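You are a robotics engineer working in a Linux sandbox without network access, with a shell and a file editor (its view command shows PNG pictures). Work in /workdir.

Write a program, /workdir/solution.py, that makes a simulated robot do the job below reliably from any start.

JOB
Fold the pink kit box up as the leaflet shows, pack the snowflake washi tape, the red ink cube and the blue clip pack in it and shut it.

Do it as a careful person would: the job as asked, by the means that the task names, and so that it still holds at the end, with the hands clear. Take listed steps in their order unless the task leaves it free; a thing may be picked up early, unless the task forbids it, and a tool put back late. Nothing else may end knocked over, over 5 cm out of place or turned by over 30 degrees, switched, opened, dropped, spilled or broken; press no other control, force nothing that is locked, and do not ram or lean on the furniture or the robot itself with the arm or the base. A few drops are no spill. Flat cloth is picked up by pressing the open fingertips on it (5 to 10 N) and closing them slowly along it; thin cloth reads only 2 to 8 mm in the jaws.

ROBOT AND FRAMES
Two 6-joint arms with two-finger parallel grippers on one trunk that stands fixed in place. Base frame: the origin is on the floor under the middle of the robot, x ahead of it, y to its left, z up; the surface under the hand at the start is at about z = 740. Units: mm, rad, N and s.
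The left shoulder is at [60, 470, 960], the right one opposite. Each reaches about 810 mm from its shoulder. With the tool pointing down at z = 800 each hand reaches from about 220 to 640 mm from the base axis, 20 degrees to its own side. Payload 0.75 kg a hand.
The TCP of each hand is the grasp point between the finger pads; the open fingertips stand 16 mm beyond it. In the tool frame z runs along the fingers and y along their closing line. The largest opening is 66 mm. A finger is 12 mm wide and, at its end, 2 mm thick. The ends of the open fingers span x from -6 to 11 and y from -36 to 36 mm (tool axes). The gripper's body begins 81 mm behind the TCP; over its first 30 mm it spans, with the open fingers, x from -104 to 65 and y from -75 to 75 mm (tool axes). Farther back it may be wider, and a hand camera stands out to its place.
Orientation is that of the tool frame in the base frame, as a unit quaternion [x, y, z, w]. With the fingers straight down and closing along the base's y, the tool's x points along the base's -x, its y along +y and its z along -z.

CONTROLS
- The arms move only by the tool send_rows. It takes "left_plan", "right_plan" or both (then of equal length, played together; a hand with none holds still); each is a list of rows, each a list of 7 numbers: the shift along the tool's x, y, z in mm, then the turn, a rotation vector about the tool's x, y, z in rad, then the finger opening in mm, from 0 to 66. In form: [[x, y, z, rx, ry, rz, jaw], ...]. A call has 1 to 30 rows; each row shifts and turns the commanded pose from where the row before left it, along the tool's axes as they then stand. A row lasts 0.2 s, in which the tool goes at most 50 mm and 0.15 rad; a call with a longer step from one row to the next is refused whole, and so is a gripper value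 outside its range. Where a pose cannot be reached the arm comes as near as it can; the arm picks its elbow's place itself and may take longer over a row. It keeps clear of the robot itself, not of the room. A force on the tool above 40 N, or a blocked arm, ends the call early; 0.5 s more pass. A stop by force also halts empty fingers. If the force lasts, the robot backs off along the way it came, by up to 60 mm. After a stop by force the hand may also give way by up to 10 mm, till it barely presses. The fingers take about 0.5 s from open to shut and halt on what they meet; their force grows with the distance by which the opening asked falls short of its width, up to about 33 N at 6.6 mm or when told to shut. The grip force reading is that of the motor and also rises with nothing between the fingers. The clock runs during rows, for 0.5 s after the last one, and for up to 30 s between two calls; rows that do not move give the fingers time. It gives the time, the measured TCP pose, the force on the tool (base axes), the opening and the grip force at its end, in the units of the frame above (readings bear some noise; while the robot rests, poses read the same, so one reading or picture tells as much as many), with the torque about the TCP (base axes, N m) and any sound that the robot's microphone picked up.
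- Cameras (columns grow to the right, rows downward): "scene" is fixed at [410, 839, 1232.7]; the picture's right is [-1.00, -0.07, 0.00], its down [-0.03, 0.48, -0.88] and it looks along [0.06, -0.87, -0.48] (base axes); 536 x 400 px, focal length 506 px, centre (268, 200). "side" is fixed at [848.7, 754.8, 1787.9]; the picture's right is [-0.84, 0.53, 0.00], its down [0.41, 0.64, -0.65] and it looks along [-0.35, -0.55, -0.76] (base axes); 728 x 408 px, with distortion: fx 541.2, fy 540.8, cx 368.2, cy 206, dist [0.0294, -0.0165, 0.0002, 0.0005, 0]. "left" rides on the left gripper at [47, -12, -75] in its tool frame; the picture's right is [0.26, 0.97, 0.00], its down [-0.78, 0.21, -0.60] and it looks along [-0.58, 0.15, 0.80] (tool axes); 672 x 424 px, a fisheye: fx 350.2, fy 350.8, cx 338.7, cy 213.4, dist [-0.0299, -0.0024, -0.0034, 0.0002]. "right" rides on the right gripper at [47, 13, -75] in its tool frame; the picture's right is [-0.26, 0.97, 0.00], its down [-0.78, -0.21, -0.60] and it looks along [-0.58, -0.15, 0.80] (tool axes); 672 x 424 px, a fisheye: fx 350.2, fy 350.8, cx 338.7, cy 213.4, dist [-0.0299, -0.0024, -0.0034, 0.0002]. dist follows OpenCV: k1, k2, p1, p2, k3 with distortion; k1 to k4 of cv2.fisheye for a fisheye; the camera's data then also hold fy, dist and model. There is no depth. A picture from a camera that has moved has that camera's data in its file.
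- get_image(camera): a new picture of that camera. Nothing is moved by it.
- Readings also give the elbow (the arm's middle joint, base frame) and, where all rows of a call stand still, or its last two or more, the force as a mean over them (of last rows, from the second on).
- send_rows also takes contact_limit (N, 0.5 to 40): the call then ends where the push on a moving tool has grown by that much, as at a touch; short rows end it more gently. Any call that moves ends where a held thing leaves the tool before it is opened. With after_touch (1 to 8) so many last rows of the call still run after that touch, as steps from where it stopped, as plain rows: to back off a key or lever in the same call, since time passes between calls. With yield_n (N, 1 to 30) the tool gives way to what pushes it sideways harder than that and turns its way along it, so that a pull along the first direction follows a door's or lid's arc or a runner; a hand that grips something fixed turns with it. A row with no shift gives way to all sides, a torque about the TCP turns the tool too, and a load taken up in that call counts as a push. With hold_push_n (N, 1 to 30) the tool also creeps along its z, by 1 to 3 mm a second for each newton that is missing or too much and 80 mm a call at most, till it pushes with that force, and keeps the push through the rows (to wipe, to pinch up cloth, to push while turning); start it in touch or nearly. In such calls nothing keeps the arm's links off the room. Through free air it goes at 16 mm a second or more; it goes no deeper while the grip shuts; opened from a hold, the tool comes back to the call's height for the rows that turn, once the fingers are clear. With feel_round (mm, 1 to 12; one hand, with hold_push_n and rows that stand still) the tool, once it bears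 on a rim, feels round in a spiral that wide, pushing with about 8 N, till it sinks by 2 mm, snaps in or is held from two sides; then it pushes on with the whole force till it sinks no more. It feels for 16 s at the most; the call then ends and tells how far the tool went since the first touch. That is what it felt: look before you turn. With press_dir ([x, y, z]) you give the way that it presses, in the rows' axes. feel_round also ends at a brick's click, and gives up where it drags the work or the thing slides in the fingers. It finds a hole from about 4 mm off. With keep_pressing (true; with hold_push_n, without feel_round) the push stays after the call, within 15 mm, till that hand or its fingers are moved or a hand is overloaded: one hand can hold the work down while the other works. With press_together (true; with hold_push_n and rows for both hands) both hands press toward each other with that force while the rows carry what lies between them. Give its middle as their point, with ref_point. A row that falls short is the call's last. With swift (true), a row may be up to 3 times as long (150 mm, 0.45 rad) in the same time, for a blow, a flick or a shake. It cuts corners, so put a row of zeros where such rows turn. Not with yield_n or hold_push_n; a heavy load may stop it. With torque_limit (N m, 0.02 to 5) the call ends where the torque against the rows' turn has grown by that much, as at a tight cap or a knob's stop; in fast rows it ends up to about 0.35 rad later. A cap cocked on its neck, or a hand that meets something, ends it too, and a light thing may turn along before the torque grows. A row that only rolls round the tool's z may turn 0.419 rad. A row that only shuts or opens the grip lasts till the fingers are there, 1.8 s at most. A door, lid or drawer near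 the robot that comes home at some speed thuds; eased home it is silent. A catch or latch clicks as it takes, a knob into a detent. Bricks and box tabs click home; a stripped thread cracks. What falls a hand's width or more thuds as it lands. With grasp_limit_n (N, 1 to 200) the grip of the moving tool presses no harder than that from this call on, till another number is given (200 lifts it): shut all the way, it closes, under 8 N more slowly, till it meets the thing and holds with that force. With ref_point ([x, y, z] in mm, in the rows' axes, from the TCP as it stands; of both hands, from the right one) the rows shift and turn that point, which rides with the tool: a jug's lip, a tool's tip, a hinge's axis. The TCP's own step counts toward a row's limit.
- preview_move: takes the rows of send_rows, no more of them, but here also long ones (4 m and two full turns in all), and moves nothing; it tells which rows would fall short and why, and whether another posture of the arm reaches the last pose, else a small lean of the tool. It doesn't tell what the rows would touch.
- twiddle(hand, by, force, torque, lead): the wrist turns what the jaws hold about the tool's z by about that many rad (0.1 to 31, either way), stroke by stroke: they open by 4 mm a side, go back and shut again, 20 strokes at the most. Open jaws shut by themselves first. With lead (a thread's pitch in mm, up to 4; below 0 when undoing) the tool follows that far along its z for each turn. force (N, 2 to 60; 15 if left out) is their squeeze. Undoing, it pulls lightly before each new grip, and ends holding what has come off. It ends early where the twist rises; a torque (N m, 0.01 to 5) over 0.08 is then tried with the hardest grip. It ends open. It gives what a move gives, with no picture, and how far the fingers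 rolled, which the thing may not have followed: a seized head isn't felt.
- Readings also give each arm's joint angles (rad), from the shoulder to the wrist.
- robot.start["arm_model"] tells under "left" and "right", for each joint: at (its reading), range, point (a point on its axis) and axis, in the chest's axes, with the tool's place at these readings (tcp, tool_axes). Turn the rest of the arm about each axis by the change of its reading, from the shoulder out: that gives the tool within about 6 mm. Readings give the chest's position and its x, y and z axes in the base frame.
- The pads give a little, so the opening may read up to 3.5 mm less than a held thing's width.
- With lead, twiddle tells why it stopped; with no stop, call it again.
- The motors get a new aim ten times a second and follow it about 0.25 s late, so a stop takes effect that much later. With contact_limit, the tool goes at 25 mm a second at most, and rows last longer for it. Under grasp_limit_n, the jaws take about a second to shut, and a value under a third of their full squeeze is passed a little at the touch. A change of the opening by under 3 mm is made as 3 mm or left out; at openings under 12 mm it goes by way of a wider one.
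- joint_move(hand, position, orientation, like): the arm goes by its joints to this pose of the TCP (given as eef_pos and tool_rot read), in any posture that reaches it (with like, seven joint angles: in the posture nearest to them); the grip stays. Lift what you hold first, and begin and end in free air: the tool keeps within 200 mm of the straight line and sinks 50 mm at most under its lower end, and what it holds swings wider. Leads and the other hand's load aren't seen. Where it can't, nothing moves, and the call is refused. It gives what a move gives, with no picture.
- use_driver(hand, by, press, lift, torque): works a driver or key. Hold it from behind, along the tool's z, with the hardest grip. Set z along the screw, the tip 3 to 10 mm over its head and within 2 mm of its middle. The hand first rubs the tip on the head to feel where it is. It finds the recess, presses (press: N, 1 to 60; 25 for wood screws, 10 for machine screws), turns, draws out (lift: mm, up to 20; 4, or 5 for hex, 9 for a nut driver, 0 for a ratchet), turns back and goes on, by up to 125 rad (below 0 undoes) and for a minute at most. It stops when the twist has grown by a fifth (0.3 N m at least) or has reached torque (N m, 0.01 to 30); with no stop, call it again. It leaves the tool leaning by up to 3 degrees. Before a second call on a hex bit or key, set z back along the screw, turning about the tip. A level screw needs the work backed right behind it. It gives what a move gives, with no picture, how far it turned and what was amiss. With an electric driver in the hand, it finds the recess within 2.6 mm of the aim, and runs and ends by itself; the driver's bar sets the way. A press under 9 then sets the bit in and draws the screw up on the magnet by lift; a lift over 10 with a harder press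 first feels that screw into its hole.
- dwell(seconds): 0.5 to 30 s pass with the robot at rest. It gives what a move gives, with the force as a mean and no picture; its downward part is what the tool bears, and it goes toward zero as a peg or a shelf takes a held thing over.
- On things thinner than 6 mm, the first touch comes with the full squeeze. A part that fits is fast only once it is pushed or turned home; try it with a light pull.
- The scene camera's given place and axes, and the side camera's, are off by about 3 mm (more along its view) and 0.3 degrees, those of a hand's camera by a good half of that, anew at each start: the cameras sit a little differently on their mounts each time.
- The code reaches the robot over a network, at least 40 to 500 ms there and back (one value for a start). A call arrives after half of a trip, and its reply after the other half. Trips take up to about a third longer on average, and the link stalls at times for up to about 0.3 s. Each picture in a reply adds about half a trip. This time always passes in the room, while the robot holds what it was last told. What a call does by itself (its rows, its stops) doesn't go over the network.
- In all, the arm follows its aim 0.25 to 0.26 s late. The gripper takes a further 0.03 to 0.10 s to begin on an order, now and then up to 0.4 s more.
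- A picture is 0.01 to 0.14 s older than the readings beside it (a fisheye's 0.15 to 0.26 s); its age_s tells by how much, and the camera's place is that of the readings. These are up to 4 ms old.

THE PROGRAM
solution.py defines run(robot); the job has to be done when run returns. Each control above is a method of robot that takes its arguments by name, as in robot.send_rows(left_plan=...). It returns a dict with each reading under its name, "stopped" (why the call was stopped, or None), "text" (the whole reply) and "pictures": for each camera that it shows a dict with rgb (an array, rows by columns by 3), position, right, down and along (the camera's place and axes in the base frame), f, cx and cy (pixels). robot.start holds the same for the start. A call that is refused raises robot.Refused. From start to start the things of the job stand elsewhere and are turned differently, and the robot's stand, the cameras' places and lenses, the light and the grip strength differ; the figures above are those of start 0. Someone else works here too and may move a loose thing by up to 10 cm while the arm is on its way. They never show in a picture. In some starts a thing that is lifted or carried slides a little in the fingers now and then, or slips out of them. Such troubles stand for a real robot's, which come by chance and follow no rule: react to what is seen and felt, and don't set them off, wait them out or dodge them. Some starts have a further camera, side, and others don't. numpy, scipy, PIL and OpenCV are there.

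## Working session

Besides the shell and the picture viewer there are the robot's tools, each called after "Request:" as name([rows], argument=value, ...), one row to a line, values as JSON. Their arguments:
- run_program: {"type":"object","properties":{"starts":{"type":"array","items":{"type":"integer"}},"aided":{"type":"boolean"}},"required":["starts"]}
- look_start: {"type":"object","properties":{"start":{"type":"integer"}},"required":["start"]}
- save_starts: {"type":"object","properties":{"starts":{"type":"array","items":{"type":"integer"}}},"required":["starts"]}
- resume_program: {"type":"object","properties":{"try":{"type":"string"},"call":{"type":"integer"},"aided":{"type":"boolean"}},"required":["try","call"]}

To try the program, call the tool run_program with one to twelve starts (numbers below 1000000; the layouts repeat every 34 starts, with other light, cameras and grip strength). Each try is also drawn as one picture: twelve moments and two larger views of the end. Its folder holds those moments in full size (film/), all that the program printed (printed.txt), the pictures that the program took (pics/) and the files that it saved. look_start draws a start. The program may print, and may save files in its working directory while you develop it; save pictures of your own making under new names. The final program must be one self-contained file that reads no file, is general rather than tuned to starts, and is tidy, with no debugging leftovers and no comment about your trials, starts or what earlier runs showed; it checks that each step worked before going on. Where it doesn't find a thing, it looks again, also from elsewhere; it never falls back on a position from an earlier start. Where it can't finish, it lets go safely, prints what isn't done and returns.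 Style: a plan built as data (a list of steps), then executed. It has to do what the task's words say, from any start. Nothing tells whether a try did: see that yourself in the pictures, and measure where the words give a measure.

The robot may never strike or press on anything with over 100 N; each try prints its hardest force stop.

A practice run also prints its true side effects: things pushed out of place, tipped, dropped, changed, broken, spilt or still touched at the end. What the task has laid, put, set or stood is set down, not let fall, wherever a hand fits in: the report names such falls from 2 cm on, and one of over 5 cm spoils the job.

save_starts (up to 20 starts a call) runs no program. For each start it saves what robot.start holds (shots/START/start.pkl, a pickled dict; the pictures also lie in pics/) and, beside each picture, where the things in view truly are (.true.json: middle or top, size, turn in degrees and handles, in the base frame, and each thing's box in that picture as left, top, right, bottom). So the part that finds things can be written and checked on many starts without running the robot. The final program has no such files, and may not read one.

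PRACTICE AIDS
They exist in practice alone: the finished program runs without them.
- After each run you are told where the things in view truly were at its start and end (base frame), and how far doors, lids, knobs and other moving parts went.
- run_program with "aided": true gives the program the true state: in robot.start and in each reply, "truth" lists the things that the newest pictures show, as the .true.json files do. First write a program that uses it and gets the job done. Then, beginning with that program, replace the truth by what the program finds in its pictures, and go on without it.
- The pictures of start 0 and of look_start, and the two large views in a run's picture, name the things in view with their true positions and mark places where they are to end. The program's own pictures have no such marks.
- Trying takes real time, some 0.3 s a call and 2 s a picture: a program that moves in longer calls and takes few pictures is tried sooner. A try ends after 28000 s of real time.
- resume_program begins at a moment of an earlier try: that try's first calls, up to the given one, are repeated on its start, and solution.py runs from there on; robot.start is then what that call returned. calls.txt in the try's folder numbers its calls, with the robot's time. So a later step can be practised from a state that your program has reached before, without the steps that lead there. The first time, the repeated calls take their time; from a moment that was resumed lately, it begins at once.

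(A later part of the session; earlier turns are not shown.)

```bash
cd /workdir; cat src/g_*.py src/h_*.py; cat harness.py build.sh x0.py x5.py lg.py
```

```text
# ---------------------------------------------------------------- The goods and their board

SLOTS = {"washi tape": (-43, 2), "ink cube": (3, 2), "clip pack": (44, 2)}
STOWAGE = np.array([(-69, -51), (69, 59)])
GRIP_HEIGHT, CARRY_HEIGHT = 6.0, 70.0


class Worker(Folder):
    """What the hands can do with the goods and their board."""

    def __init__(self, robot):
        super().__init__(robot)
        self.board_home = self.taken_from = None

    def get_ready(self):
        """Brings the arms to known poses, finds the box, and learns the arms' offsets by looking at it."""
        for hand in ("right", "left"):
            self.jump(hand, PARKED[hand])
        self.find_box()
        self.calibrate_arms()
        self.farthest = max(card_points(self.belief.frames()), key=lambda point: point[0])

    def calibrate_arms(self):
        for hand in HANDS:
            self.calibrate(hand)

    def spot(self, view, name, span):
        """Looks in a view for a thing round its last known place, and notes where it is if it shows well."""
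        place, size = self.things.get(name, np.array([400.0, -100.0, 0.0])), 2 if name == BOARD else 1
        for span, step in ((span, 4 * size), (24 * size, size)):
            floor = TABLE if name == BOARD else self.floor_under(place)
            place, filled, edged = match_thing(view, THINGS[name], floor, place, span, step)
        seen = filled > 0.5 if name == BOARD else np.sqrt(max(filled, 0)) * (0.2 + edged) > (0.33 if view.camera in HANDS else 0.2)
        self.quality = filled, edged
        if seen:
            self.things[name] = place
        return seen

    def look_over(self, name, target, height, lean):
        """Looks for a thing from above a point with the right hand's camera."""
        now, card = self.arms["right"].aim, self.card()
        ways = [Way(np.array([*target[:2], TABLE]) + R @ [0.3 * (height - 100), 0, -height], R) for _, R in attitudes((lean, lean + 18), 45)]
        score = lambda way: min(room("right", [way], card), 12) - 8 * way.R[2, 2] - np.linalg.norm(rotvec(now.R.T @ way.R))
        self.go("left", PARKED["left"])
        self.go("right", max(ways, key=score))
        view = self.picture("right")
        seen = self.spot(view, name, 160 if name in self.things else 400)
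        for other in GOODS if seen and name == BOARD else ():
            if other not in self.things or not self.stowed(other):
                self.spot(view, other, 160 if other in self.things else 400)
        return seen

    def locate(self, name):
        """Finds a thing: near its last known place, else where the fixed cameras show it, else all over the table."""
        height = 240 if name == BOARD else 150
        if name in self.things and self.look_over(name, self.things[name], height, 0):
            return
        self.park()
        for camera in self.fixed_cameras:
            if self.spot(self.picture(camera), name, 400) and any(self.look_over(name, self.things[name], height, lean) for lean in (0, 25)):
                return
        last = self.things.pop(name, None)
        for target in [self.at(0, 0, 0), (400, -100), (400, -320), (300, -200), (500, -200), (400, 80)]:
            if self.look_over(name, target, 260, 10) and self.look_over(name, self.things[name], height, 0):
                return
        if last is not None:
            self.things[name] = last
        raise Trouble(f"the {name} is not to be seen")

    def board_outline(self, place):
        return THINGS[BOARD].outline(place, TABLE)

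    def slide_board(self, shift):
        """Presses on a free part of the board near its middle and slides it with all that lies on it."""
        board, place = THINGS[BOARD], self.things[BOARD]
        riding = [name for name in GOODS if name in self.things and board.margin(place, self.things[name]) > 0]
        spots = np.array([(x, y, 0) for x in np.linspace(-42, 42, 7) for y in np.linspace(-60, 60, 9)]) @ rz(place[2]).T
        spots += [*place[:2], TABLE + board.size[2]]
        free = np.min([-THINGS[name].margin(self.things[name], spots) for name in riding] + [np.full(len(spots), 28)], 0)
        start = spots[(free - np.linalg.norm(spots[:, :2] - place[:2], axis=1) / 8).argmax()]
        spare, path = self.plan_drag("right", start, start + [*shift, 0], 15, riding)
        if spare < -12:
            raise Trouble("there is no room to slide the board")
        self.drag("right", path)
        for name in riding + [BOARD]:
            self.things[name] = self.things[name] + [*shift, 0]
        self.locate(BOARD)

    def clear_board(self):
        """Slides the board out of the room that folding takes."""
        self.locate(BOARD)
        self.look_over(BOARD, self.things[BOARD], 240, 0)
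        if self.board_home is None:
            self.board_home = self.things[BOARD].copy()
        for _ in range(5):
            beyond = self.board_outline(self.things[BOARD])[:, 1].max() - BOARD_LINE
            if beyond < -4:
                return
            self.slide_board([0, -beyond - 18])
        raise Trouble("the board would not slide aside")

    def push_box_clear(self):
        """Pushes the shut box by its front wall till it is out of the board's way."""
        for _ in range(4):
            short = self.board_outline(self.board_home)[:, 1].max() + 10 - card_points(self.belief.frames())[:, 1].min()
            if short < 0:
                return
            crease, shift = Crease("back wall").placed(self.belief.frames()), (short + 12) * np.array([0.0, 1.0, 0.0])
            ways = [replace(crease.from_front(self.at(0, -72, 24), pitch=pitch), jaw=WIDE) for pitch in (34, 42, 52, 62)]
            paths = [[way.moved(share * shift) for share in np.linspace(0, 1, 4)] for way in ways]
            path = max(paths, key=lambda path: room("right", path, np.zeros((0, 3))))
            self.go("right", path[0].moved(-25 * crease.out + 50 * UP))
            self.move("right", path[0].moved(-25 * crease.out), free=True)
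            self.move("right", *path, speed=50)
            self.move("right", path[-1].moved(-25 * crease.out), path[-1].moved(-25 * crease.out + 60 * UP), free=True)
            self.belief.expect_place(self.belief.place + shift, 10)
            if not self.survey("right", self.at(0, -30, 40)):
                self.find_box()
        raise Trouble("the box would not slide out of the board's way")

    def return_board(self):
        self.locate(BOARD)
        for _ in range(5):
            shift = (self.board_home - self.things[BOARD])[:2]
            if np.linalg.norm(shift) < 20:
                return
            self.slide_board(shift)
        raise Trouble("the board would not slide back")

    def stowed(self, name):
        outline = self.in_box_frame(THINGS[name].outline(self.things[name], 0))
        return ((outline > STOWAGE[0]) & (outline < STOWAGE[1])).all()

    def gripping(self, place, floor, tilt, jaw):
        """The fingers astride a good, closing along the first axis of its place."""
        R = tool_axes(-UP, rz(place[2])[:, 0]) @ ry(np.radians(tilt))
        return Way(np.array([*place[:2], floor + GRIP_HEIGHT]) + 4 * R[:, 2] * abs(sin(tilt)), R, jaw)

    def over(self, way):
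        return way.moved((TABLE + CARRY_HEIGHT - way.p[2]) * UP)

    def setting(self, name, flip, tilt):
        place = [*self.at(*SLOTS[name], 0)[:2], self.belief.place[2] + flip * np.pi / 2]
        return self.gripping(place, TABLE + CARD, tilt, THINGS[name].size[0] + 7)

    def plan_packing(self, name):
        """The turn of the hand on a good, its opening, and its flip and tilt in the box, that leave most room."""
        thing, place, card, plans = THINGS[name], self.things[name], self.card([name]), []
        for spin in np.radians(np.arange(0, 360, 30 if thing.round else 90 if thing.size[0] == thing.size[1] else 180)):
            for tilt in (0, -14, 14):
                takes = [self.gripping(place + [0, 0, spin], self.floor_under(place), tilt, jaw) for jaw in (WIDE, thing.size[0] + 9)]
                spare, take = max(((min(room("right", [way], card), 8), way) for way in takes), key=lambda pair: pair[0])
                for flip in (1, -1):
                    put = self.setting(name, flip, tilt)
                    route = [self.over(take).toward(self.over(put), share) for share in np.linspace(0, 1, 6)]
                    rest = min(room("right", [put], card), room("right", route, card), 8)
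                    plans.append((spare + rest - abs(tilt) / 4 - np.linalg.norm(rotvec(take.R.T @ put.R)), spin, take.jaw, flip, tilt))
        spare, *plan = max(plans)
        print('   plan', round(spare), plan)
        if spare < -25:
            raise Trouble(f"the {name} is out of reach")
        return plan

    def pick(self, name):
        """Takes a good once a look from just above shows it where it was thought to be."""
        for _ in range(4):
            (spin, jaw, flip, tilt), before = self.plan_packing(name), self.things[name]
            take = lambda place: self.gripping(place + [0, 0, spin], self.floor_under(place), tilt, jaw)
            self.go("right", self.over(take(before)).moved(12 * UP, jaw=WIDE))
            if not self.spot(self.picture("right"), name, 48):
                self.locate(name)
            place = self.things[name]
            period = np.pi / 2 if THINGS[name].size[0] == THINGS[name].size[1] else np.pi
            place[2] -= period * np.round((place[2] - before[2]) / period)
            if np.linalg.norm((place - before)[:2]) < 10 and abs(place[2] - before[2]) < 0.25:
                break
        way = take(place)
        self.go("right", self.over(way))
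        self.move("right", way.moved(25 * UP), way.moved(4 * UP), way, speed=60, free=True)
        self.taken_from = way
        del self.things[name]
        self.move("right", *[way.moved(0, jaw=0)] * 6, grasp_limit_n=13)
        self.move("right", self.over(way).moved(0, jaw=0), speed=80)
        return flip, tilt

    def check_load(self, name):
        if self.arms["right"].opening < 12:
            self.things[name], self.taken_from = np.array([*self.arms["right"].aim.p[:2], 0.0]), None
            raise Trouble(f"the {name} is not in the fingers")

    def set_down(self, way):
        """Lowers what the right hand holds onto its support and lets go."""
        shut = way.moved(0, jaw=0)
        self.move("right", self.over(shut), shut.moved(15 * UP), speed=70)
        self.move("right", shut, speed=25)
        self.move("right", way, way, way, grasp_limit_n=200)
        self.taken_from = None
        self.move("right", way.moved(25 * UP), self.over(way), speed=70)
        self.move("right", self.over(way).moved(12 * UP, jaw=WIDE), free=True)

    def pack(self, name):
        """Moves a good to its slot in the box and looks that it lies clear of where the wings and the flap will go."""
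        self.locate(name)
        if self.stowed(name):
            return
        flip, tilt = self.pick(name)
        self.check_load(name)
        self.move("right", self.over(self.setting(name, flip, tilt)).moved(0, jaw=0), speed=110)
        self.check_load(name)
        before = self.belief.place
        self.belief.loosen_place(3)
        if not self.look("right") or self.off_station(before) > 15:
            raise Trouble("the box is not where it was")
        put = self.setting(name, flip, tilt)
        self.set_down(put)
        self.things[name] = np.array([*put.p[:2], self.belief.place[2] + np.pi / 2])
        if not self.spot(self.picture("right"), name, 48):
            self.locate(name)
        if not self.stowed(name):
            raise Trouble(f"the {name} does not lie in its slot")

    def back_off(self):
        """Sets down what is carried, lets go of the card and takes both hands away."""
        if self.taken_from is not None:
            way = self.arms["right"].aim
            self.move("right", way.moved(max(0.0, TABLE + CARRY_HEIGHT - way.p[2]) * UP))
            self.set_down(self.taken_from)
        for hand in sorted(HANDS, key=lambda hand: -self.arms[hand].aim.push[2]):
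            way = self.arms[hand].aim
            if way is not PARKED[hand]:
                jaw = way.jaw if way.push[2] < -5 else max(way.jaw, 26)
                away = unit(UP * 0.5 - way.R[:, 2])
                self.move(hand, *[way.moved(0, jaw=jaw)] * 2, way.moved(20 * away, jaw=jaw), way.moved(70 * away, jaw=jaw), speed=60, free=True)
        self.park()
# ---------------------------------------------------------------- The plan

# Places of the box's base at which both arms have room for a step.
FAR, NEAR, HIGH = np.array([354.0, 14.0, 0.04]), np.array([432.0, 38.0, 0.13]), np.array([338.0, 62.0, 0.03])


@dataclass
class Step:
    """What to do, where the box has to lie for it, and the folds whose sum must then have reached an angle."""
    what: str
    skill: Callable
    arguments: tuple = ()
    station: np.ndarray = None
    folds: tuple = ()
    least: float = 0.0
    tries: int = 4
    needs: tuple = ()
    guesses: list = None


EARS = ["left back ear", "right back ear", "left front ear", "right front ear"]
FRONT_HOLDS, BACK_HOLDS = [(0, 20), (0, 34), (0, 48)], [(0, 0), (0, -20)]
START_LEFT = Step("start the left side", Worker.start_side, ("left",), FAR, ("left side",), 5, 6)
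START_RIGHT = Step("start the right side", Worker.start_side, ("right",), NEAR, ("right side",), 5, 6)
START_FRONT = Step("start the front wall", Worker.start_front_wall, (), FAR, ("front wall",), 4)
START_BACK = Step("start the back wall", Worker.lift_edge, (Crease("back wall"), 209.5, 7, 28, BACK_HOLDS), FAR, ("back wall", "lid"), 3, 6)
LID_FOLDS = (*[Step(f"fold the {wing}", Worker.fold_wing, (wing,), HIGH, (wing,), 85) for wing in WINGS],
             Step("fold the lid flap", Worker.fold_flap, (106,), HIGH, ("lid flap",), 40))
PLAN = [
    Step("find the box", Worker.get_ready),
    Step("slide the board aside", Worker.clear_board),
    Step("bring the box between the arms", Worker.calibrate_arms, (), FAR),
    START_LEFT,
    START_RIGHT,
    Step("fold the left side up", Worker.fold_up, ("left side", 47.3, 150, [(14, 0), (30, 0), (48, 0)]), NEAR, ("left side",), 70, 5, (START_LEFT,)),
    Step("fold the right side up", Worker.fold_up, ("right side", 47.3, 150, [(-14, 0), (-30, 0), (-48, 0)]), FAR, ("right side",), 70, 5, (START_RIGHT,)),
    *[Step(f"fold the {ear} in", Worker.fold_ear, (ear,), FAR, (ear,), 70) for ear in EARS],
    START_FRONT,
    Step("fold the front wall up", Worker.fold_up, ("front wall", 98.2, 92, FRONT_HOLDS), FAR, ("front wall",), 30, 5, (START_FRONT,)),
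    Step("crease the wall top", Worker.crease_wall_top, (), FAR, ("wall top", "inner wall"), 35),
    Step("roll the inner wall over", Worker.roll_over, (), FAR, ("wall top", "inner wall"), 170),
    START_BACK,
    Step("raise the back wall", Worker.fold_up, ("back wall", 209.5, 102, BACK_HOLDS), FAR, ("back wall", "lid"), 38, 5, (START_BACK,)),
    Step("fold the back wall up", Worker.stand_back_wall, (), FAR, ("back wall", "lid"), 65),
    *LID_FOLDS,
    *[Step(f"pack the {name}", Worker.pack, (name,), FAR, tries=6) for name in GOODS],
    Step("shut the lid", Worker.shut_lid, (), HIGH, ("back wall", "lid"), 172, 5, LID_FOLDS, [SHUT] + SPRUNG),
    Step("push the box out of the board's way", Worker.push_box_clear),
    Step("slide the board back", Worker.return_board),
]


def carry_out(worker, step):
    """Tries a step till it has worked; after trouble the hands back off and the box is looked for anew."""
    folded = lambda: sum(worker.belief.angles[name] for name in step.folds) >= step.least
    guesses = step.guesses or [{name: angle} for name in step.folds[:1] for angle in (0, 30, 60, 85)] or [{}]
    troubled = False
    for attempt in range(step.tries):
        try:
            if troubled:
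                worker.back_off()
                worker.find_box(guesses)
                troubled = False
            if step.folds and folded():
                return True
            if not all(carry_out(worker, earlier) for earlier in step.needs):
                return False
            if step.station is not None and worker.off_station(step.station) > (13 if attempt else 22):
                worker.bring_box(step.station)
            step.skill(worker, *step.arguments)
            if folded():
                return True
        except (Trouble, worker.robot.Refused) as trouble:
            print(f"While trying to {step.what}: {trouble}")
            troubled = True
    return False


def run(robot):
    worker, left = Worker(robot), list(PLAN)
    while left and carry_out(worker, left[0]):
        left.pop(0)
    for _ in range(3):
        try:
            worker.back_off()
            break
        except Trouble as trouble:
            print(f"While taking the hands away: {trouble}")
    print("Not done: " + "; ".join(step.what for step in left) if left else "The box is folded, packed and shut.")

# ================= dev harness
import pickle,os,builtins,traceback,sys as _sys,time as _time
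np.set_printoptions(precision=1,suppress=True,linewidth=200)
_LOG=open('log.txt','a')
def print(*a,**k):
    builtins.print(*a,**k,file=_LOG,flush=True)
    if a and str(a[0]).startswith(('Not done','The box is')): builtins.print(str(a[0])[:70])
def _short(n): return 'flap' if n=='lid flap' else 'lid' if n=='lid' else ''.join(w[0] for w in n.split())
LAST={};TN={'washi tape':'snowflake washi tape','ink cube':'red ink cube','clip pack':'blue clip pack','board':'goods board'}
class Spy:
    def __init__(s,robot,n=0): s.r=robot;s.start=robot.start;s.Refused=robot.Refused;s.n=n;s.T={};s.t=0;s.note(robot.start)
    def note(s,r):
        s.t=r.get('t',s.t);s.last=r
        for t in r.get('truth',[]): s.T[t['name'].replace('pink kit box ','')]=t
    def __getattr__(s,name):
        f=getattr(s.r,name)
        def g(**k):
            s.n+=1;r=f(**k);s.note(r)
            extra=[l for l in r['text'].split('\n') if not l.startswith(('left_','right_','t:','chest','truth'))and l.strip()]
            if name!='get_image' and (r['stopped'] or any(w in ' '.join(extra) for w in('short','ound','click','commanded','heard'))): print('   !',s.n,' | '.join(e for e in extra if 'joints allow' not in e)[:230])
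            return r
        return g
def show(body,tag,hand=None):
    s=body.robot;b=s.T.get('pink kit box');B=body.belief;o=f"{s.n} {tag}"
    if b: o+=f" {b['centre'][0]:.0f},{b['centre'][1]:.0f},{b['yaw']:.0f} "+(f"z{b['centre'][2]-741:.0f} t{b['tilt']} " if b['centre'][2]>742.5 else '')+' '.join(f"{_short(n)}={t['now']:.0f}" for n,t in s.T.items() if 'now' in t and abs(t['now']-LAST.get(n,0))>0.9)
    LAST.update({n:t['now'] for n,t in s.T.items() if 'now' in t and abs(t['now']-LAST.get(n,0))>0.9})
    if hand:
        a=body.arms[hand];R=rz(B.place[2]);f=lambda v:','.join(f'{x:.0f}' for x in v);o+=f" |@{f(R.T@(a.pose[0]-[*B.place[:2],740]))} e {f(R.T@(a.pose[0]-a.aim.p))} F {f(R.T@a.force)} o{a.opening}"
    print(o)
def overlay(v,frames,span=4):
    im=v.rgb.copy();i,p,_,_=visible_edges(frames,v.eye)
    for u in v.project(p):
        if abs(u).max()<2000: cv2.circle(im,tuple((u*8).astype(int)),7,(0,0,255),-1,cv2.LINE_AA,3)
    i,p,m,g,n=v.card_edges(frames,span)
    for u,mm in zip(v.project(p),m): cv2.circle(im,tuple((u*8).astype(int)),8,(0,200,0) if abs(mm)<1.5 else (255,120,0),-1,cv2.LINE_AA,3)
    return im
_update=Belief.update;SPY=[None]
def _upd(B,view,guesses=({},)):
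    pre=(B.x.copy(),B.P.copy());ok=_update(B,view,guesses);s=SPY[0];n=s.n;tag=f'{n:04d}_{view.camera}'
    bad=' '.join(f"{_short(k)}={a:.0f}"+(f"/{s.T[k]['now']:.0f}" if k in s.T else '') for k,a in B.angles.items() if (abs(a-s.T[k]['now'])>(1.5 if 'wing' in k else 4.5) if k in s.T else abs(a)>3))
    pic=dict(view.data);pic['rgb']=cv2.imencode('.png',view.rgb)[1]
    if not ok or any(abs(a-s.T[k]['now'])>8 for k,a in B.angles.items() if k in s.T) or B.quality[0]<0.68*B.quality[1]:
        pickle.dump(dict(camera=view.camera,pic=pic,x=pre[0],P=pre[1],mounts=B.mounts,guesses=guesses,T=dict(s.T)),open(f'look_{tag}.pkl','wb'))
    cv2.imwrite(f'ov_{tag}.jpg',overlay(view,B.frames())[...,::-1])
    b=s.T.get('pink kit box');e=np.array([*(B.place[:2]-b['centre'][:2]),np.degrees(wrap(B.place[2]-np.radians(b['yaw'])))]) if b else B.place*[1,1,57.3]
    print(f"   look {n} {view.camera} {'ok' if ok else 'FAIL'} {B.quality[0]}/{B.quality[1]} s{B.surprise:.0f} {e} {bad}");return ok
Belief.update=_upd
_spot=Worker.spot
def _sp(b,view,name,span):
    ok=_spot(b,view,name,span);t=b.robot.T.get(TN[name]);p=b.things.get(name)
    e=np.array([*(p[:2]-t['centre'][:2]),np.degrees(p[2])-t.get('yaw',0)]) if t and ok else p
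    if ok:
        im=view.rgb.copy();fl=TABLE if name==BOARD else b.floor_under(p)
        for z in(fl,fl+THINGS[name].size[2]): cv2.polylines(im,[np.clip(view.project(THINGS[name].outline(p,z)),-999,2000).round().astype(np.int32)],True,(255,255,0))
        cv2.imwrite(f'ov_{b.robot.n:04d}_{name.split()[-1]}.jpg',im[...,::-1])
    print(f"   spot {b.robot.n} {view.camera} {name} {'ok' if ok else 'FAIL'} {b.quality[0]:.2f}/{b.quality[1]:.2f} {e}",t and [round(c) for c in t['centre']]);return ok
Worker.spot=_sp
def save(body,tag):
    A={h:{k:(vars(v) if k=='aim' else v) for k,v in vars(a).items() if k!='belief'} for h,a in body.arms.items()}
    rest={k:v for k,v in vars(body).items() if k not in('robot','belief','arms','taken_from')}
    pickle.dump(dict(B=vars(body.belief),A=A,rest=rest,n=body.robot.n,T=body.robot.T),open(f'ck_{tag}.pkl','wb'))
def begin(robot,ck=None):
    if not ck:
        SPY[0]=Spy(robot);return _Worker(SPY[0])
    d=pickle.load(open(ck,'rb'));b=_Worker.__new__(_Worker);b.things={};b.taken_from=None;b.wing_folds={};vars(b).update(d['rest']);SPY[0]=b.robot=Spy(robot,d['n']);b.robot.T={**d['T'],**b.robot.T}
    b.belief=Belief.__new__(Belief);vars(b.belief).update(d['B']);b.arms={}
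    for h,v in d['A'].items():
        a=b.arms[h]=Arm.__new__(Arm);a.in_doubt=False;vars(a).update(v);a.aim=Way(**v['aim']);a.belief=b.belief
    return b
_play=Body.play;QUIET={'touch_down','let_up'}
def _pl(b,steps,free=False,**o):
    f=_sys._getframe(1)
    while f.f_code.co_name in('move','play','_pl','together','rise'): f=f.f_back
    try: _play(b,steps,free,**o)
    finally:
        if not free and f.f_code.co_name not in QUIET: show(b,f"{f.f_code.co_name[:9]}:{f.f_lineno} {list(steps)[0][0]}",list(steps)[0])
Body.play=_pl
_carry=carry_out;_Worker=Worker;_run=run;_ALL=list(PLAN);_T0=_time.time()
def carry_out(b,step):
    if _sys._getframe(1).f_code.co_name!='run': return _carry(b,step)
    i=next(k for k,s in enumerate(_ALL) if s is step);save(b,i);print(f'== {i} {step.what}: call {b.robot.n} t {b.robot.t:.0f} real {_time.time()-_T0:.0f}')
    ok=_carry(b,step);show(b,'-> '+('done' if ok else 'FAILED'))
    if step is PLAN[-1]: save(b,i+1)
    return ok
def drive(robot,first=0,last=99,ck=None,prepare=None):
    global Worker
    b=begin(robot,ck);PLAN[:]=_ALL[first:last];Worker=lambda robot:b
    if prepare: prepare(b)
    try: _run(robot)
    except Exception: print(traceback.format_exc());builtins.print(traceback.format_exc()[-400:])
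    print(f'== end: call {b.robot.n} t {b.robot.t:.0f} real {_time.time()-_T0:.0f}',' '.join(f"{_short(n)}={t['now']:.0f}" for n,t in b.robot.T.items() if 'now' in t))
#!/bin/bash
cd /workdir; python - "$@" <<'P'
import sys,glob
parts=[open(f).read().rstrip()+'\n' for f in sorted(glob.glob('src/*.py'))]
s='\n\n'.join(parts)+''.join('\n'+open(f).read() for f in sys.argv[1:])
open('solution.py','w').write(s);compile(s,'solution.py','exec');print(len(s.split('\n')),'lines')
P
def run(robot): drive(robot)
def prep(b): b.board_home=np.array([403,-205,np.radians(63)]);b.farthest=np.array([562,380,0])
def run(robot): drive(robot,21,99,'/workdir/runs/045_start29/ck_flap.pkl',prep)
"lg.py RUN START [steps...] : summary or the detail of some steps"
import sys,glob,re
f=sorted(glob.glob(f'/workdir/runs/{sys.argv[1]}*_start{sys.argv[2]}/log.txt'))[-1];L=open(f).read().split('\n');want=set(sys.argv[3:]);cur=None
if not want:
    o=''
    for l in L:
        m=re.match(r'== (\d+) .*call (\d+)',l)
        if m: o+=f' [{m[1]}@{m[2]}]'
        elif l.startswith('While'): o+=' !'+l.split(': ',1)[1][:45]
        elif 'FAIL' in l and 'look' in l: o+=' x'+l.split()[1]+':'+l.split()[4]
        elif l.startswith('   !') and 'click' not in l: o+=' ?'+l[5:60]
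        elif l.startswith('== end'): o+='\n'+l
        elif 'go: tight' in l: o+=' tight'+l.split()[-1][:4]
        elif l.startswith('Traceback'): o+=' TRACEBACK'
    print(sys.argv[2],o)
for l in L:
    m=re.match(r'== (\w+)',l)
    if m: cur=m[1]
    if cur in want: print(l[:165])
```

```bash
cd /workdir; nproc; free -g | head -2; df -h . | tail -1; ./build.sh harness.py x0.py; cp -r src src_049
```

```text
2
               total        used        free      shared  buff/cache   available
Mem:               3           0           3           0           0           3
/dev/vda        252G  2.4G   79G   3% /
1963 lines
```

Request:
run_program(starts=[0,1,2,3,10,13], aided=true)

```text
start 0: the program ran to its end; ended at 1380 s after 553 calls; force stops 0; side effects: none; picture: runs/049_start0/film.png
truly, at the start (base frame, mm): pink kit box middle [431.0, 146.0, 741.0], turned -51.0 degrees; snowflake washi tape middle [393.0, -103.0, 757.0], turned 31.0 degrees; pink kit box inside top [432.0, 147.0, 743.0], turned -51.0 degrees; red ink cube middle [421.0, -177.0, 757.0], turned -161.0 degrees; blue clip pack middle [424.0, -256.0, 757.0], turned -175.0 degrees; pink kit box front wall middle [360.0, 89.0, 741.0], turned to -0.0 degrees (shut 90.0, open 0.0); pink kit box wall top middle [339.0, 73.0, 741.0], turned to -0.0 degrees (shut 90.0, open 0.0); pink kit box inner wall middle [318.0, 56.0, 741.0], turned to 0.0 degrees (shut 90.0, open 0.0); pink kit box left front ear middle [296.0, 166.0, 741.0], turned to -0.0 degrees (shut 90.0, open 0.0); pink kit box left side middle [368.0, 224.0, 741.0], turned to -0.0 degrees (shut 90.0, open 0.0); pink kit box right front ear middle [421.0, 10.0, 741.0], turned to -0.0 degrees (shut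 90.0, open 0.0); pink kit box right side middle [493.0, 67.0, 741.0], turned to -0.0 degrees (shut 90.0, open 0.0); pink kit box back wall middle [501.0, 202.0, 741.0], turned to -0.0 degrees (shut 90.0, open 0.0); pink kit box left back ear middle [439.0, 280.0, 741.0], turned to 0.0 degrees (shut 90.0, open 0.0); goods board middle [413.0, -179.0, 744.0], turned -169.0 degrees; pink kit box right back ear middle [563.0, 123.0, 741.0], turned to 0.0 degrees (shut 90.0, open 0.0)
truly, at the end (base frame, mm): pink kit box middle [343.0, 57.0, 741.0], turned 1.0 degrees; pink kit box inside top [343.0, 59.0, 743.0], turned 1.0 degrees; goods board middle [408.0, -173.0, 744.0], turned -168.0 degrees; pink kit box back wall middle [341.0, 125.0, 765.0], turned to 87.5 degrees (shut 90.0, open 0.0); pink kit box lid middle [342.0, 64.0, 786.0], turned to 95.2 degrees (shut 90.0, open 0.0); pink kit box left lid wing middle [270.0, 61.0, 768.0], turned to 89.7 degrees (shut 90.0, open 0.0); pink kit box left side middle [266.0, 56.0, 765.0], turned to 89.7 degrees (shut 90.0, open 0.0); pink kit box right lid wing middle [415.0, 63.0, 768.0], turned to 89.6 degrees (shut 90.0, open 0.0); pink kit box right side middle [419.0, 59.0, 765.0], turned to 89.7 degrees (shut 90.0, open 0.0)
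truly, parts that move: pink kit box front wall turns from 90 (shut) to 0 (open) degrees: -0 at the start, -0.6 to 91.1 on the way, 89.4 at the end; pink kit box wall top turns from 90 (shut) to 0 (open) degrees: -0 at the start, -0.9 to 97.6 on the way, 91.6 at the end; pink kit box inner wall turns from 90 (shut) to 0 (open) degrees: 0 at the start, -0.5 to 110 on the way, 87.5 at the end; pink kit box left front ear turns from 90 (shut) to 0 (open) degrees: -0 at the start, -14.7 to 146.2 on the way, 89.6 at the end; pink kit box left side turns from 90 (shut) to 0 (open) degrees: -0 at the start, -0 to 141.6 on the way, 89.7 at the end; pink kit box right front ear turns from 90 (shut) to 0 (open) degrees: -0 at the start, -6.3 to 146.3 on the way, 89.6 at the end; pink kit box right side turns from 90 (shut) to 0 (open) degrees: -0 at the start, -0 to 137.5 on the way, 89.7 at the end; pink kit box back wall turns from 90 (shut) to 0 (open) degrees: -0 at the start, -3.3 to 90.6 on the way, 87.5 at the end
The box is folded, packed and shut.

start 1: the program ran to its end; ended at 1278 s after 580 calls; force stops 0; side effects: none; picture: runs/049_start1/film.png
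truly, at the start (base frame, mm): pink kit box middle [335.0, 33.0, 741.0], turned -111.0 degrees; snowflake washi tape middle [296.0, -212.0, 757.0], turned 57.0 degrees; pink kit box inside top [337.0, 32.0, 743.0], turned -111.0 degrees; red ink cube middle [353.0, -267.0, 757.0], turned -135.0 degrees; blue clip pack middle [390.0, -336.0, 757.0], turned -149.0 degrees; pink kit box right side middle [300.0, -61.0, 741.0], turned to -0.0 degrees (shut 90.0, open 0.0); pink kit box right front ear middle [213.0, -28.0, 741.0], turned to -0.0 degrees (shut 90.0, open 0.0); pink kit box front wall middle [251.0, 65.0, 741.0], turned to -0.0 degrees (shut 90.0, open 0.0); pink kit box wall top middle [226.0, 75.0, 741.0], turned to -0.0 degrees (shut 90.0, open 0.0); pink kit box right back ear middle [383.0, -93.0, 741.0], turned to 0.0 degrees (shut 90.0, open 0.0); pink kit box inner wall middle [201.0, 84.0, 741.0], turned to 0.0 degrees (shut 90.0, open 0.0); pink kit box back wall middle [420.0, 0.0, 741.0], turned to -0.0 degrees (shut 90.0, open 0.0); pink kit box left side middle [371.0, 126.0, 741.0], turned to -0.0 degrees (shut 90.0, open 0.0); pink kit box left front ear middle [285.0, 159.0, 741.0], turned to -0.0 degrees (shut 90.0, open 0.0); pink kit box left back ear middle [455.0, 94.0, 741.0], turned to 0.0 degrees (shut 90.0, open 0.0); pink kit box right lid wing middle [470.0, -115.0, 741.0], turned to 0.0 degrees (shut 90.0, open 0.0)
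truly, at the end (base frame, mm): pink kit box middle [344.0, 60.0, 741.0], turned 2.0 degrees; pink kit box inside top [344.0, 62.0, 743.0], turned 2.0 degrees; goods board middle [349.0, -275.0, 744.0], turned -143.0 degrees; pink kit box back wall middle [342.0, 128.0, 765.0], turned to 87.5 degrees (shut 90.0, open 0.0); pink kit box lid middle [344.0, 67.0, 785.0], turned to 95.5 degrees (shut 90.0, open 0.0); pink kit box left lid wing middle [271.0, 63.0, 768.0], turned to 87.8 degrees (shut 90.0, open 0.0); pink kit box left side middle [267.0, 58.0, 765.0], turned to 89.7 degrees (shut 90.0, open 0.0); pink kit box right lid wing middle [416.0, 67.0, 768.0], turned to 89.6 degrees (shut 90.0, open 0.0); pink kit box right side middle [420.0, 63.0, 765.0], turned to 89.7 degrees (shut 90.0, open 0.0)
truly, parts that move: pink kit box right side turns from 90 (shut) to 0 (open) degrees: -0 at the start, -0.1 to 138.5 on the way, 89.7 at the end; pink kit box right front ear turns from 90 (shut) to 0 (open) degrees: -0 at the start, -8.3 to 145.4 on the way, 89.6 at the end; pink kit box front wall turns from 90 (shut) to 0 (open) degrees: -0 at the start, -2.8 to 91.1 on the way, 89.4 at the end; pink kit box wall top turns from 90 (shut) to 0 (open) degrees: -0 at the start, -1 to 97.3 on the way, 93.2 at the end; pink kit box right back ear turns from 90 (shut) to 0 (open) degrees: 0 at the start, -8.3 to 145.1 on the way, 89.4 at the end; pink kit box inner wall turns from 90 (shut) to 0 (open) degrees: 0 at the start, -0.6 to 110.1 on the way, 85.9 at the end; pink kit box back wall turns from 90 (shut) to 0 (open) degrees: -0 at the start, -2.5 to 90.6 on the way, 87.5 at the end; pink kit box left side turns from 90 (shut) to 0 (open) degrees: -0 at the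 start, -0 to 143.1 on the way, 89.7 at the end
The box is folded, packed and shut.

start 2: the program ran to its end; ended at 1575 s after 619 calls; force stops 0; side effects: none; picture: runs/049_start2/film.png
truly, at the start (base frame, mm): pink kit box middle [395.0, 121.0, 741.0], turned -87.0 degrees; snowflake washi tape middle [323.0, -212.0, 757.0], turned -170.0 degrees; pink kit box inside top [397.0, 121.0, 743.0], turned -87.0 degrees; red ink cube middle [324.0, -133.0, 757.0], turned -2.0 degrees; blue clip pack middle [349.0, -58.0, 757.0], turned -16.0 degrees; goods board middle [332.0, -134.0, 744.0], turned -10.0 degrees; pink kit box front wall middle [305.0, 117.0, 741.0], turned to -0.0 degrees (shut 90.0, open 0.0); pink kit box wall top middle [278.0, 115.0, 741.0], turned to -0.0 degrees (shut 90.0, open 0.0); pink kit box inner wall middle [252.0, 114.0, 741.0], turned to 0.0 degrees (shut 90.0, open 0.0); pink kit box left front ear middle [298.0, 216.0, 741.0], turned to -0.0 degrees (shut 90.0, open 0.0); pink kit box right front ear middle [308.0, 17.0, 741.0], turned to -0.0 degrees (shut 90.0, open 0.0); pink kit box left side middle [391.0, 221.0, 741.0], turned to -0.0 degrees (shut 90.0, open 0.0); pink kit box right side middle [400.0, 21.0, 741.0], turned to -0.0 degrees (shut 90.0, open 0.0); pink kit box back wall middle [486.0, 125.0, 741.0], turned to -0.0 degrees (shut 90.0, open 0.0); pink kit box left back ear middle [480.0, 225.0, 741.0], turned to 0.0 degrees (shut 90.0, open 0.0); pink kit box right back ear middle [490.0, 25.0, 741.0], turned to 0.0 degrees (shut 90.0, open 0.0)
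truly, at the end (base frame, mm): pink kit box middle [334.0, 89.0, 741.0], turned 2.0 degrees; pink kit box inside top [334.0, 91.0, 743.0], turned 2.0 degrees; pink kit box back wall middle [331.0, 156.0, 765.0], turned to 87.4 degrees (shut 90.0, open 0.0); pink kit box lid middle [333.0, 96.0, 787.0], turned to 94.1 degrees (shut 90.0, open 0.0); goods board middle [331.0, -131.0, 744.0], turned -11.0 degrees; pink kit box left lid wing middle [261.0, 91.0, 769.0], turned to 89.2 degrees (shut 90.0, open 0.0); pink kit box left side middle [257.0, 86.0, 765.0], turned to 89.5 degrees (shut 90.0, open 0.0); pink kit box right lid wing middle [405.0, 96.0, 769.0], turned to 90.7 degrees (shut 90.0, open 0.0); pink kit box right side middle [410.0, 92.0, 765.0], turned to 89.5 degrees (shut 90.0, open 0.0); pink kit box wall top middle [336.0, 25.0, 789.0], turned to 90.5 degrees (shut 90.0, open 0.0); pink kit box lid flap middle [336.0, 34.0, 766.0], turned to 85.5 degrees (shut 90.0, open 0.0); pink kit box inner wall middle [336.0, 29.0, 765.0], turned to 88.6 degrees (shut 90.0, open 0.0)
truly, parts that move: pink kit box front wall turns from 90 (shut) to 0 (open) degrees: -0 at the start, -3.4 to 91.1 on the way, 89.4 at the end; pink kit box wall top turns from 90 (shut) to 0 (open) degrees: -0 at the start, -1.1 to 97.6 on the way, 90.5 at the end; pink kit box inner wall turns from 90 (shut) to 0 (open) degrees: 0 at the start, -0.8 to 109.2 on the way, 88.6 at the end; pink kit box left front ear turns from 90 (shut) to 0 (open) degrees: -0 at the start, -19.3 to 145.9 on the way, 89.6 at the end; pink kit box right front ear turns from 90 (shut) to 0 (open) degrees: -0 at the start, -8.9 to 145.6 on the way, 89.6 at the end; pink kit box left side turns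 from 90 (shut) to 0 (open) degrees: -0 at the start, -0 to 143 on the way, 89.5 at the end; pink kit box right side turns from 90 (shut) to 0 (open) degrees: -0 at the start, -0 to 138.8 on the way, 89.5 at the end; pink kit box back wall turns from 90 (shut) to 0 (open) degrees: -0 at the start, -2.6 to 90.6 on the way, 87.4 at the end
The box is folded, packed and shut.

start 3: the program ran to its end; ended at 1413 s after 591 calls; force stops 0; side effects: none; picture: runs/049_start3/film.png
truly, at the start (base frame, mm): pink kit box middle [454.0, 199.0, 741.0], turned 15.0 degrees; snowflake washi tape middle [286.0, -100.0, 757.0], turned 105.0 degrees; pink kit box inside top [453.0, 200.0, 743.0], turned 15.0 degrees; red ink cube middle [365.0, -94.0, 757.0], turned -87.0 degrees; blue clip pack middle [442.0, -113.0, 757.0], turned -101.0 degrees; goods board middle [364.0, -102.0, 744.0], turned -95.0 degrees; pink kit box left side middle [357.0, 172.0, 741.0], turned to -0.0 degrees (shut 90.0, open 0.0); pink kit box left front ear middle [381.0, 83.0, 741.0], turned to -0.0 degrees (shut 90.0, open 0.0); pink kit box left back ear middle [333.0, 259.0, 741.0], turned to 0.0 degrees (shut 90.0, open 0.0); pink kit box front wall middle [477.0, 111.0, 741.0], turned to -0.0 degrees (shut 90.0, open 0.0); pink kit box wall top middle [484.0, 86.0, 741.0], turned to -0.0 degrees (shut 90.0, open 0.0); pink kit box back wall middle [430.0, 286.0, 741.0], turned to -0.0 degrees (shut 90.0, open 0.0); pink kit box inner wall middle [491.0, 60.0, 741.0], turned to 0.0 degrees (shut 90.0, open 0.0); pink kit box left lid wing middle [320.0, 347.0, 741.0], turned to 0.0 degrees (shut 90.0, open 0.0); pink kit box right side middle [550.0, 225.0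, 741.0], turned to -0.0 degrees (shut 90.0, open 0.0); pink kit box lid middle [407.0, 368.0, 741.0], turned to -0.0 degrees (shut 90.0, open 0.0)
truly, at the end (base frame, mm): pink kit box middle [349.0, 56.0, 741.0], turned 1.0 degrees; pink kit box inside top [349.0, 58.0, 743.0], turned 1.0 degrees; pink kit box back wall middle [349.0, 124.0, 765.0], turned to 87.5 degrees (shut 90.0, open 0.0); goods board middle [363.0, -110.0, 744.0], turned -92.0 degrees; pink kit box lid middle [349.0, 63.0, 785.0], turned to 95.5 degrees (shut 90.0, open 0.0); pink kit box left lid wing middle [277.0, 60.0, 768.0], turned to 89.8 degrees (shut 90.0, open 0.0); pink kit box left side middle [273.0, 55.0, 765.0], turned to 89.7 degrees (shut 90.0, open 0.0); pink kit box right lid wing middle [422.0, 62.0, 768.0], turned to 89.5 degrees (shut 90.0, open 0.0); pink kit box right side middle [426.0, 57.0, 765.0], turned to 89.7 degrees (shut 90.0, open 0.0)
truly, parts that move: pink kit box left side turns from 90 (shut) to 0 (open) degrees: -0 at the start, -0 to 142.8 on the way, 89.7 at the end; pink kit box left front ear turns from 90 (shut) to 0 (open) degrees: -0 at the start, -18.5 to 146.1 on the way, 89.6 at the end; pink kit box left back ear turns from 90 (shut) to 0 (open) degrees: 0 at the start, -18.5 to 146.1 on the way, 89.4 at the end; pink kit box front wall turns from 90 (shut) to 0 (open) degrees: -0 at the start, -1.7 to 91 on the way, 89.4 at the end; pink kit box wall top turns from 90 (shut) to 0 (open) degrees: -0 at the start, -0.9 to 97.5 on the way, 92.7 at the end; pink kit box back wall turns from 90 (shut) to 0 (open) degrees: -0 at the start, -3.9 to 90.6 on the way, 87.5 at the end; pink kit box inner wall turns from 90 (shut) to 0 (open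) degrees: 0 at the start, -0.6 to 106.4 on the way, 86.4 at the end; pink kit box left lid wing turns from 90 (shut) to 0 (open) degrees: 0 at the start, 0 to 154.9 on the way, 89.8 at the end
The box is folded, packed and shut.

start 10: the program ran to its end; ended at 1513 s after 670 calls; force stops 0; side effects: kb board was pushed out of place; picture: runs/049_start10/film.png
truly, at the start (base frame, mm): pink kit box middle [389.0, 211.0, 741.0], turned -100.0 degrees; snowflake washi tape middle [359.0, -75.0, 757.0], turned 36.0 degrees; pink kit box inside top [390.0, 211.0, 743.0], turned -100.0 degrees; red ink cube middle [393.0, -147.0, 757.0], turned -156.0 degrees; blue clip pack middle [403.0, -225.0, 757.0], turned -170.0 degrees; goods board middle [385.0, -149.0, 744.0], turned -164.0 degrees; pink kit box right front ear middle [280.0, 129.0, 741.0], turned to -0.0 degrees (shut 90.0, open 0.0); pink kit box right back ear middle [459.0, 97.0, 741.0], turned to 0.0 degrees (shut 90.0, open 0.0); pink kit box right side middle [371.0, 112.0, 741.0], turned to -0.0 degrees (shut 90.0, open 0.0); pink kit box front wall middle [300.0, 227.0, 741.0], turned to -0.0 degrees (shut 90.0, open 0.0); pink kit box wall top middle [273.0, 231.0, 741.0], turned to -0.0 degrees (shut 90.0, open 0.0); pink kit box inner wall middle [247.0, 236.0, 741.0], turned to 0.0 degrees (shut 90.0, open 0.0); pink kit box right lid wing middle [548.0, 92.0, 741.0], turned to 0.0 degrees (shut 90.0, open 0.0); pink kit box back wall middle [477.0, 195.0, 741.0], turned to -0.0 degrees (shut 90.0, open 0.0); pink kit box left front ear middle [315.0, 326.0, 741.0], turned to -0.0 degrees (shut 90.0, open 0.0); pink kit box left side middle [406.0, 310.0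, 741.0], turned to -0.0 degrees (shut 90.0, open 0.0)
truly, at the end (base frame, mm): pink kit box middle [337.0, 63.0, 741.0], turned 2.0 degrees; pink kit box inside top [337.0, 65.0, 743.0], turned 2.0 degrees; goods board middle [386.0, -398.0, 744.0], turned -156.0 degrees; pink kit box back wall middle [334.0, 131.0, 765.0], turned to 87.5 degrees (shut 90.0, open 0.0); pink kit box lid middle [337.0, 70.0, 785.0], turned to 95.6 degrees (shut 90.0, open 0.0); pink kit box left lid wing middle [264.0, 66.0, 768.0], turned to 88.3 degrees (shut 90.0, open 0.0); pink kit box left side middle [260.0, 61.0, 765.0], turned to 89.8 degrees (shut 90.0, open 0.0); pink kit box right lid wing middle [409.0, 71.0, 768.0], turned to 89.7 degrees (shut 90.0, open 0.0); pink kit box right side middle [413.0, 66.0, 765.0], turned to 89.8 degrees (shut 90.0, open 0.0); pink kit box wall top middle [339.0, 0.0, 788.0], turned to 94.0 degrees (shut 90.0, open 0.0)
truly, parts that move: pink kit box right front ear turns from 90 (shut) to 0 (open) degrees: -0 at the start, -8.9 to 145.7 on the way, 89.6 at the end; pink kit box right back ear turns from 90 (shut) to 0 (open) degrees: 0 at the start, -8.9 to 146 on the way, 89.4 at the end; pink kit box right side turns from 90 (shut) to 0 (open) degrees: -0 at the start, -0.1 to 138.8 on the way, 89.8 at the end; pink kit box front wall turns from 90 (shut) to 0 (open) degrees: -0 at the start, -4 to 91.1 on the way, 89.4 at the end; pink kit box wall top turns from 90 (shut) to 0 (open) degrees: -0 at the start, -1 to 97.3 on the way, 94 at the end; pink kit box inner wall turns from 90 (shut) to 0 (open) degrees: 0 at the start, -0.6 to 105.6 on the way, 85.1 at the end; pink kit box right lid wing turns from 90 (shut) to 0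 (open) degrees: 0 at the start, 0 to 154.4 on the way, 89.7 at the end; pink kit box back wall turns from 90 (shut) to 0 (open) degrees: -0 at the start, -2.9 to 90.6 on the way, 87.5 at the end
Not done: shut the lid; push the box out of the board's way; slide the

start 13: the program ran to its end; ended at 1351 s after 575 calls; force stops 0; side effects: none; picture: runs/049_start13/film.png
truly, at the start (base frame, mm): pink kit box middle [465.0, 305.0, 741.0], turned 142.0 degrees; snowflake washi tape middle [423.0, -176.0, 757.0], turned -167.0 degrees; pink kit box inside top [464.0, 304.0, 743.0], turned 142.0 degrees; red ink cube middle [420.0, -97.0, 757.0], turned 1.0 degrees; blue clip pack middle [441.0, -21.0, 757.0], turned -13.0 degrees; pink kit box lid middle [357.0, 167.0, 741.0], turned to -0.0 degrees (shut 90.0, open 0.0); pink kit box back wall middle [409.0, 234.0, 741.0], turned to -0.0 degrees (shut 90.0, open 0.0); pink kit box right lid wing middle [285.0, 220.0, 741.0], turned to 0.0 degrees (shut 90.0, open 0.0); pink kit box left lid wing middle [426.0, 110.0, 741.0], turned to 0.0 degrees (shut 90.0, open 0.0); pink kit box right back ear middle [331.0, 296.0, 741.0], turned to 0.0 degrees (shut 90.0, open 0.0); pink kit box lid flap middle [307.0, 104.0, 741.0], turned to 0.0 degrees (shut 90.0, open 0.0); pink kit box left back ear middle [488.0, 173.0, 741.0], turned to 0.0 degrees (shut 90.0, open 0.0); pink kit box right side middle [386.0, 367.0, 741.0], turned to -0.0 degrees (shut 90.0, open 0.0); pink kit box left side middle [544.0, 243.0, 741.0], turned to -0.0 degrees (shut 90.0, open 0.0); pink kit box front wall middle [520.0, 376.0, 741.0], turned to -0.0 degrees (shut 90.0, open 0.0); goods board middle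 [428.0, -97.0, 744.0], turned -7.0 degrees
truly, at the end (base frame, mm): pink kit box middle [340.0, 119.0, 741.0], turned 0.0 degrees; pink kit box inside top [340.0, 121.0, 743.0], turned 0.0 degrees; pink kit box back wall middle [340.0, 187.0, 765.0], turned to 87.4 degrees (shut 90.0, open 0.0); pink kit box lid middle [340.0, 126.0, 786.0], turned to 94.7 degrees (shut 90.0, open 0.0); pink kit box left lid wing middle [268.0, 123.0, 768.0], turned to 89.7 degrees (shut 90.0, open 0.0); pink kit box left side middle [264.0, 118.0, 765.0], turned to 89.6 degrees (shut 90.0, open 0.0); pink kit box right side middle [417.0, 119.0, 765.0], turned to 89.6 degrees (shut 90.0, open 0.0); pink kit box wall top middle [341.0, 55.0, 789.0], turned to 86.6 degrees (shut 90.0, open 0.0); pink kit box lid flap middle [341.0, 64.0, 765.0], turned to 84.9 degrees (shut 90.0, open 0.0); pink kit box inner wall middle [341.0, 59.0, 766.0], turned to 92.6 degrees (shut 90.0, open 0.0); goods board middle [422.0, -94.0, 744.0], turned -7.0 degrees; pink kit box front wall middle [341.0, 52.0, 765.0], turned to 89.4 degrees (shut 90.0, open 0.0)
truly, parts that move: pink kit box lid turns from 90 (shut) to 0 (open) degrees: -0 at the start, -0.1 to 94.8 on the way, 94.7 at the end; pink kit box back wall turns from 90 (shut) to 0 (open) degrees: -0 at the start, -0.9 to 90.6 on the way, 87.4 at the end; pink kit box right lid wing turns from 90 (shut) to 0 (open) degrees: 0 at the start, -0.7 to 154.1 on the way, 89.8 at the end; pink kit box left lid wing turns from 90 (shut) to 0 (open) degrees: 0 at the start, 0 to 154 on the way, 89.7 at the end; pink kit box right back ear turns from 90 (shut) to 0 (open) degrees: 0 at the start, -7.4 to 146.3 on the way, 89.4 at the end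; pink kit box lid flap turns from 90 (shut) to 0 (open) degrees: 0 at the start, -16.9 to 116.5 on the way, 84.9 at the end; pink kit box left back ear turns from 90 (shut) to 0 (open) degrees: 0 at the start, -21.9 to 145.4 on the way, 89.4 at the end; pink kit box right side turns from 90 (shut) to 0 (open) degrees: -0 at the start, -0 to 138.1 on the way, 89.6 at the end
The box is folded, packed and shut.
```

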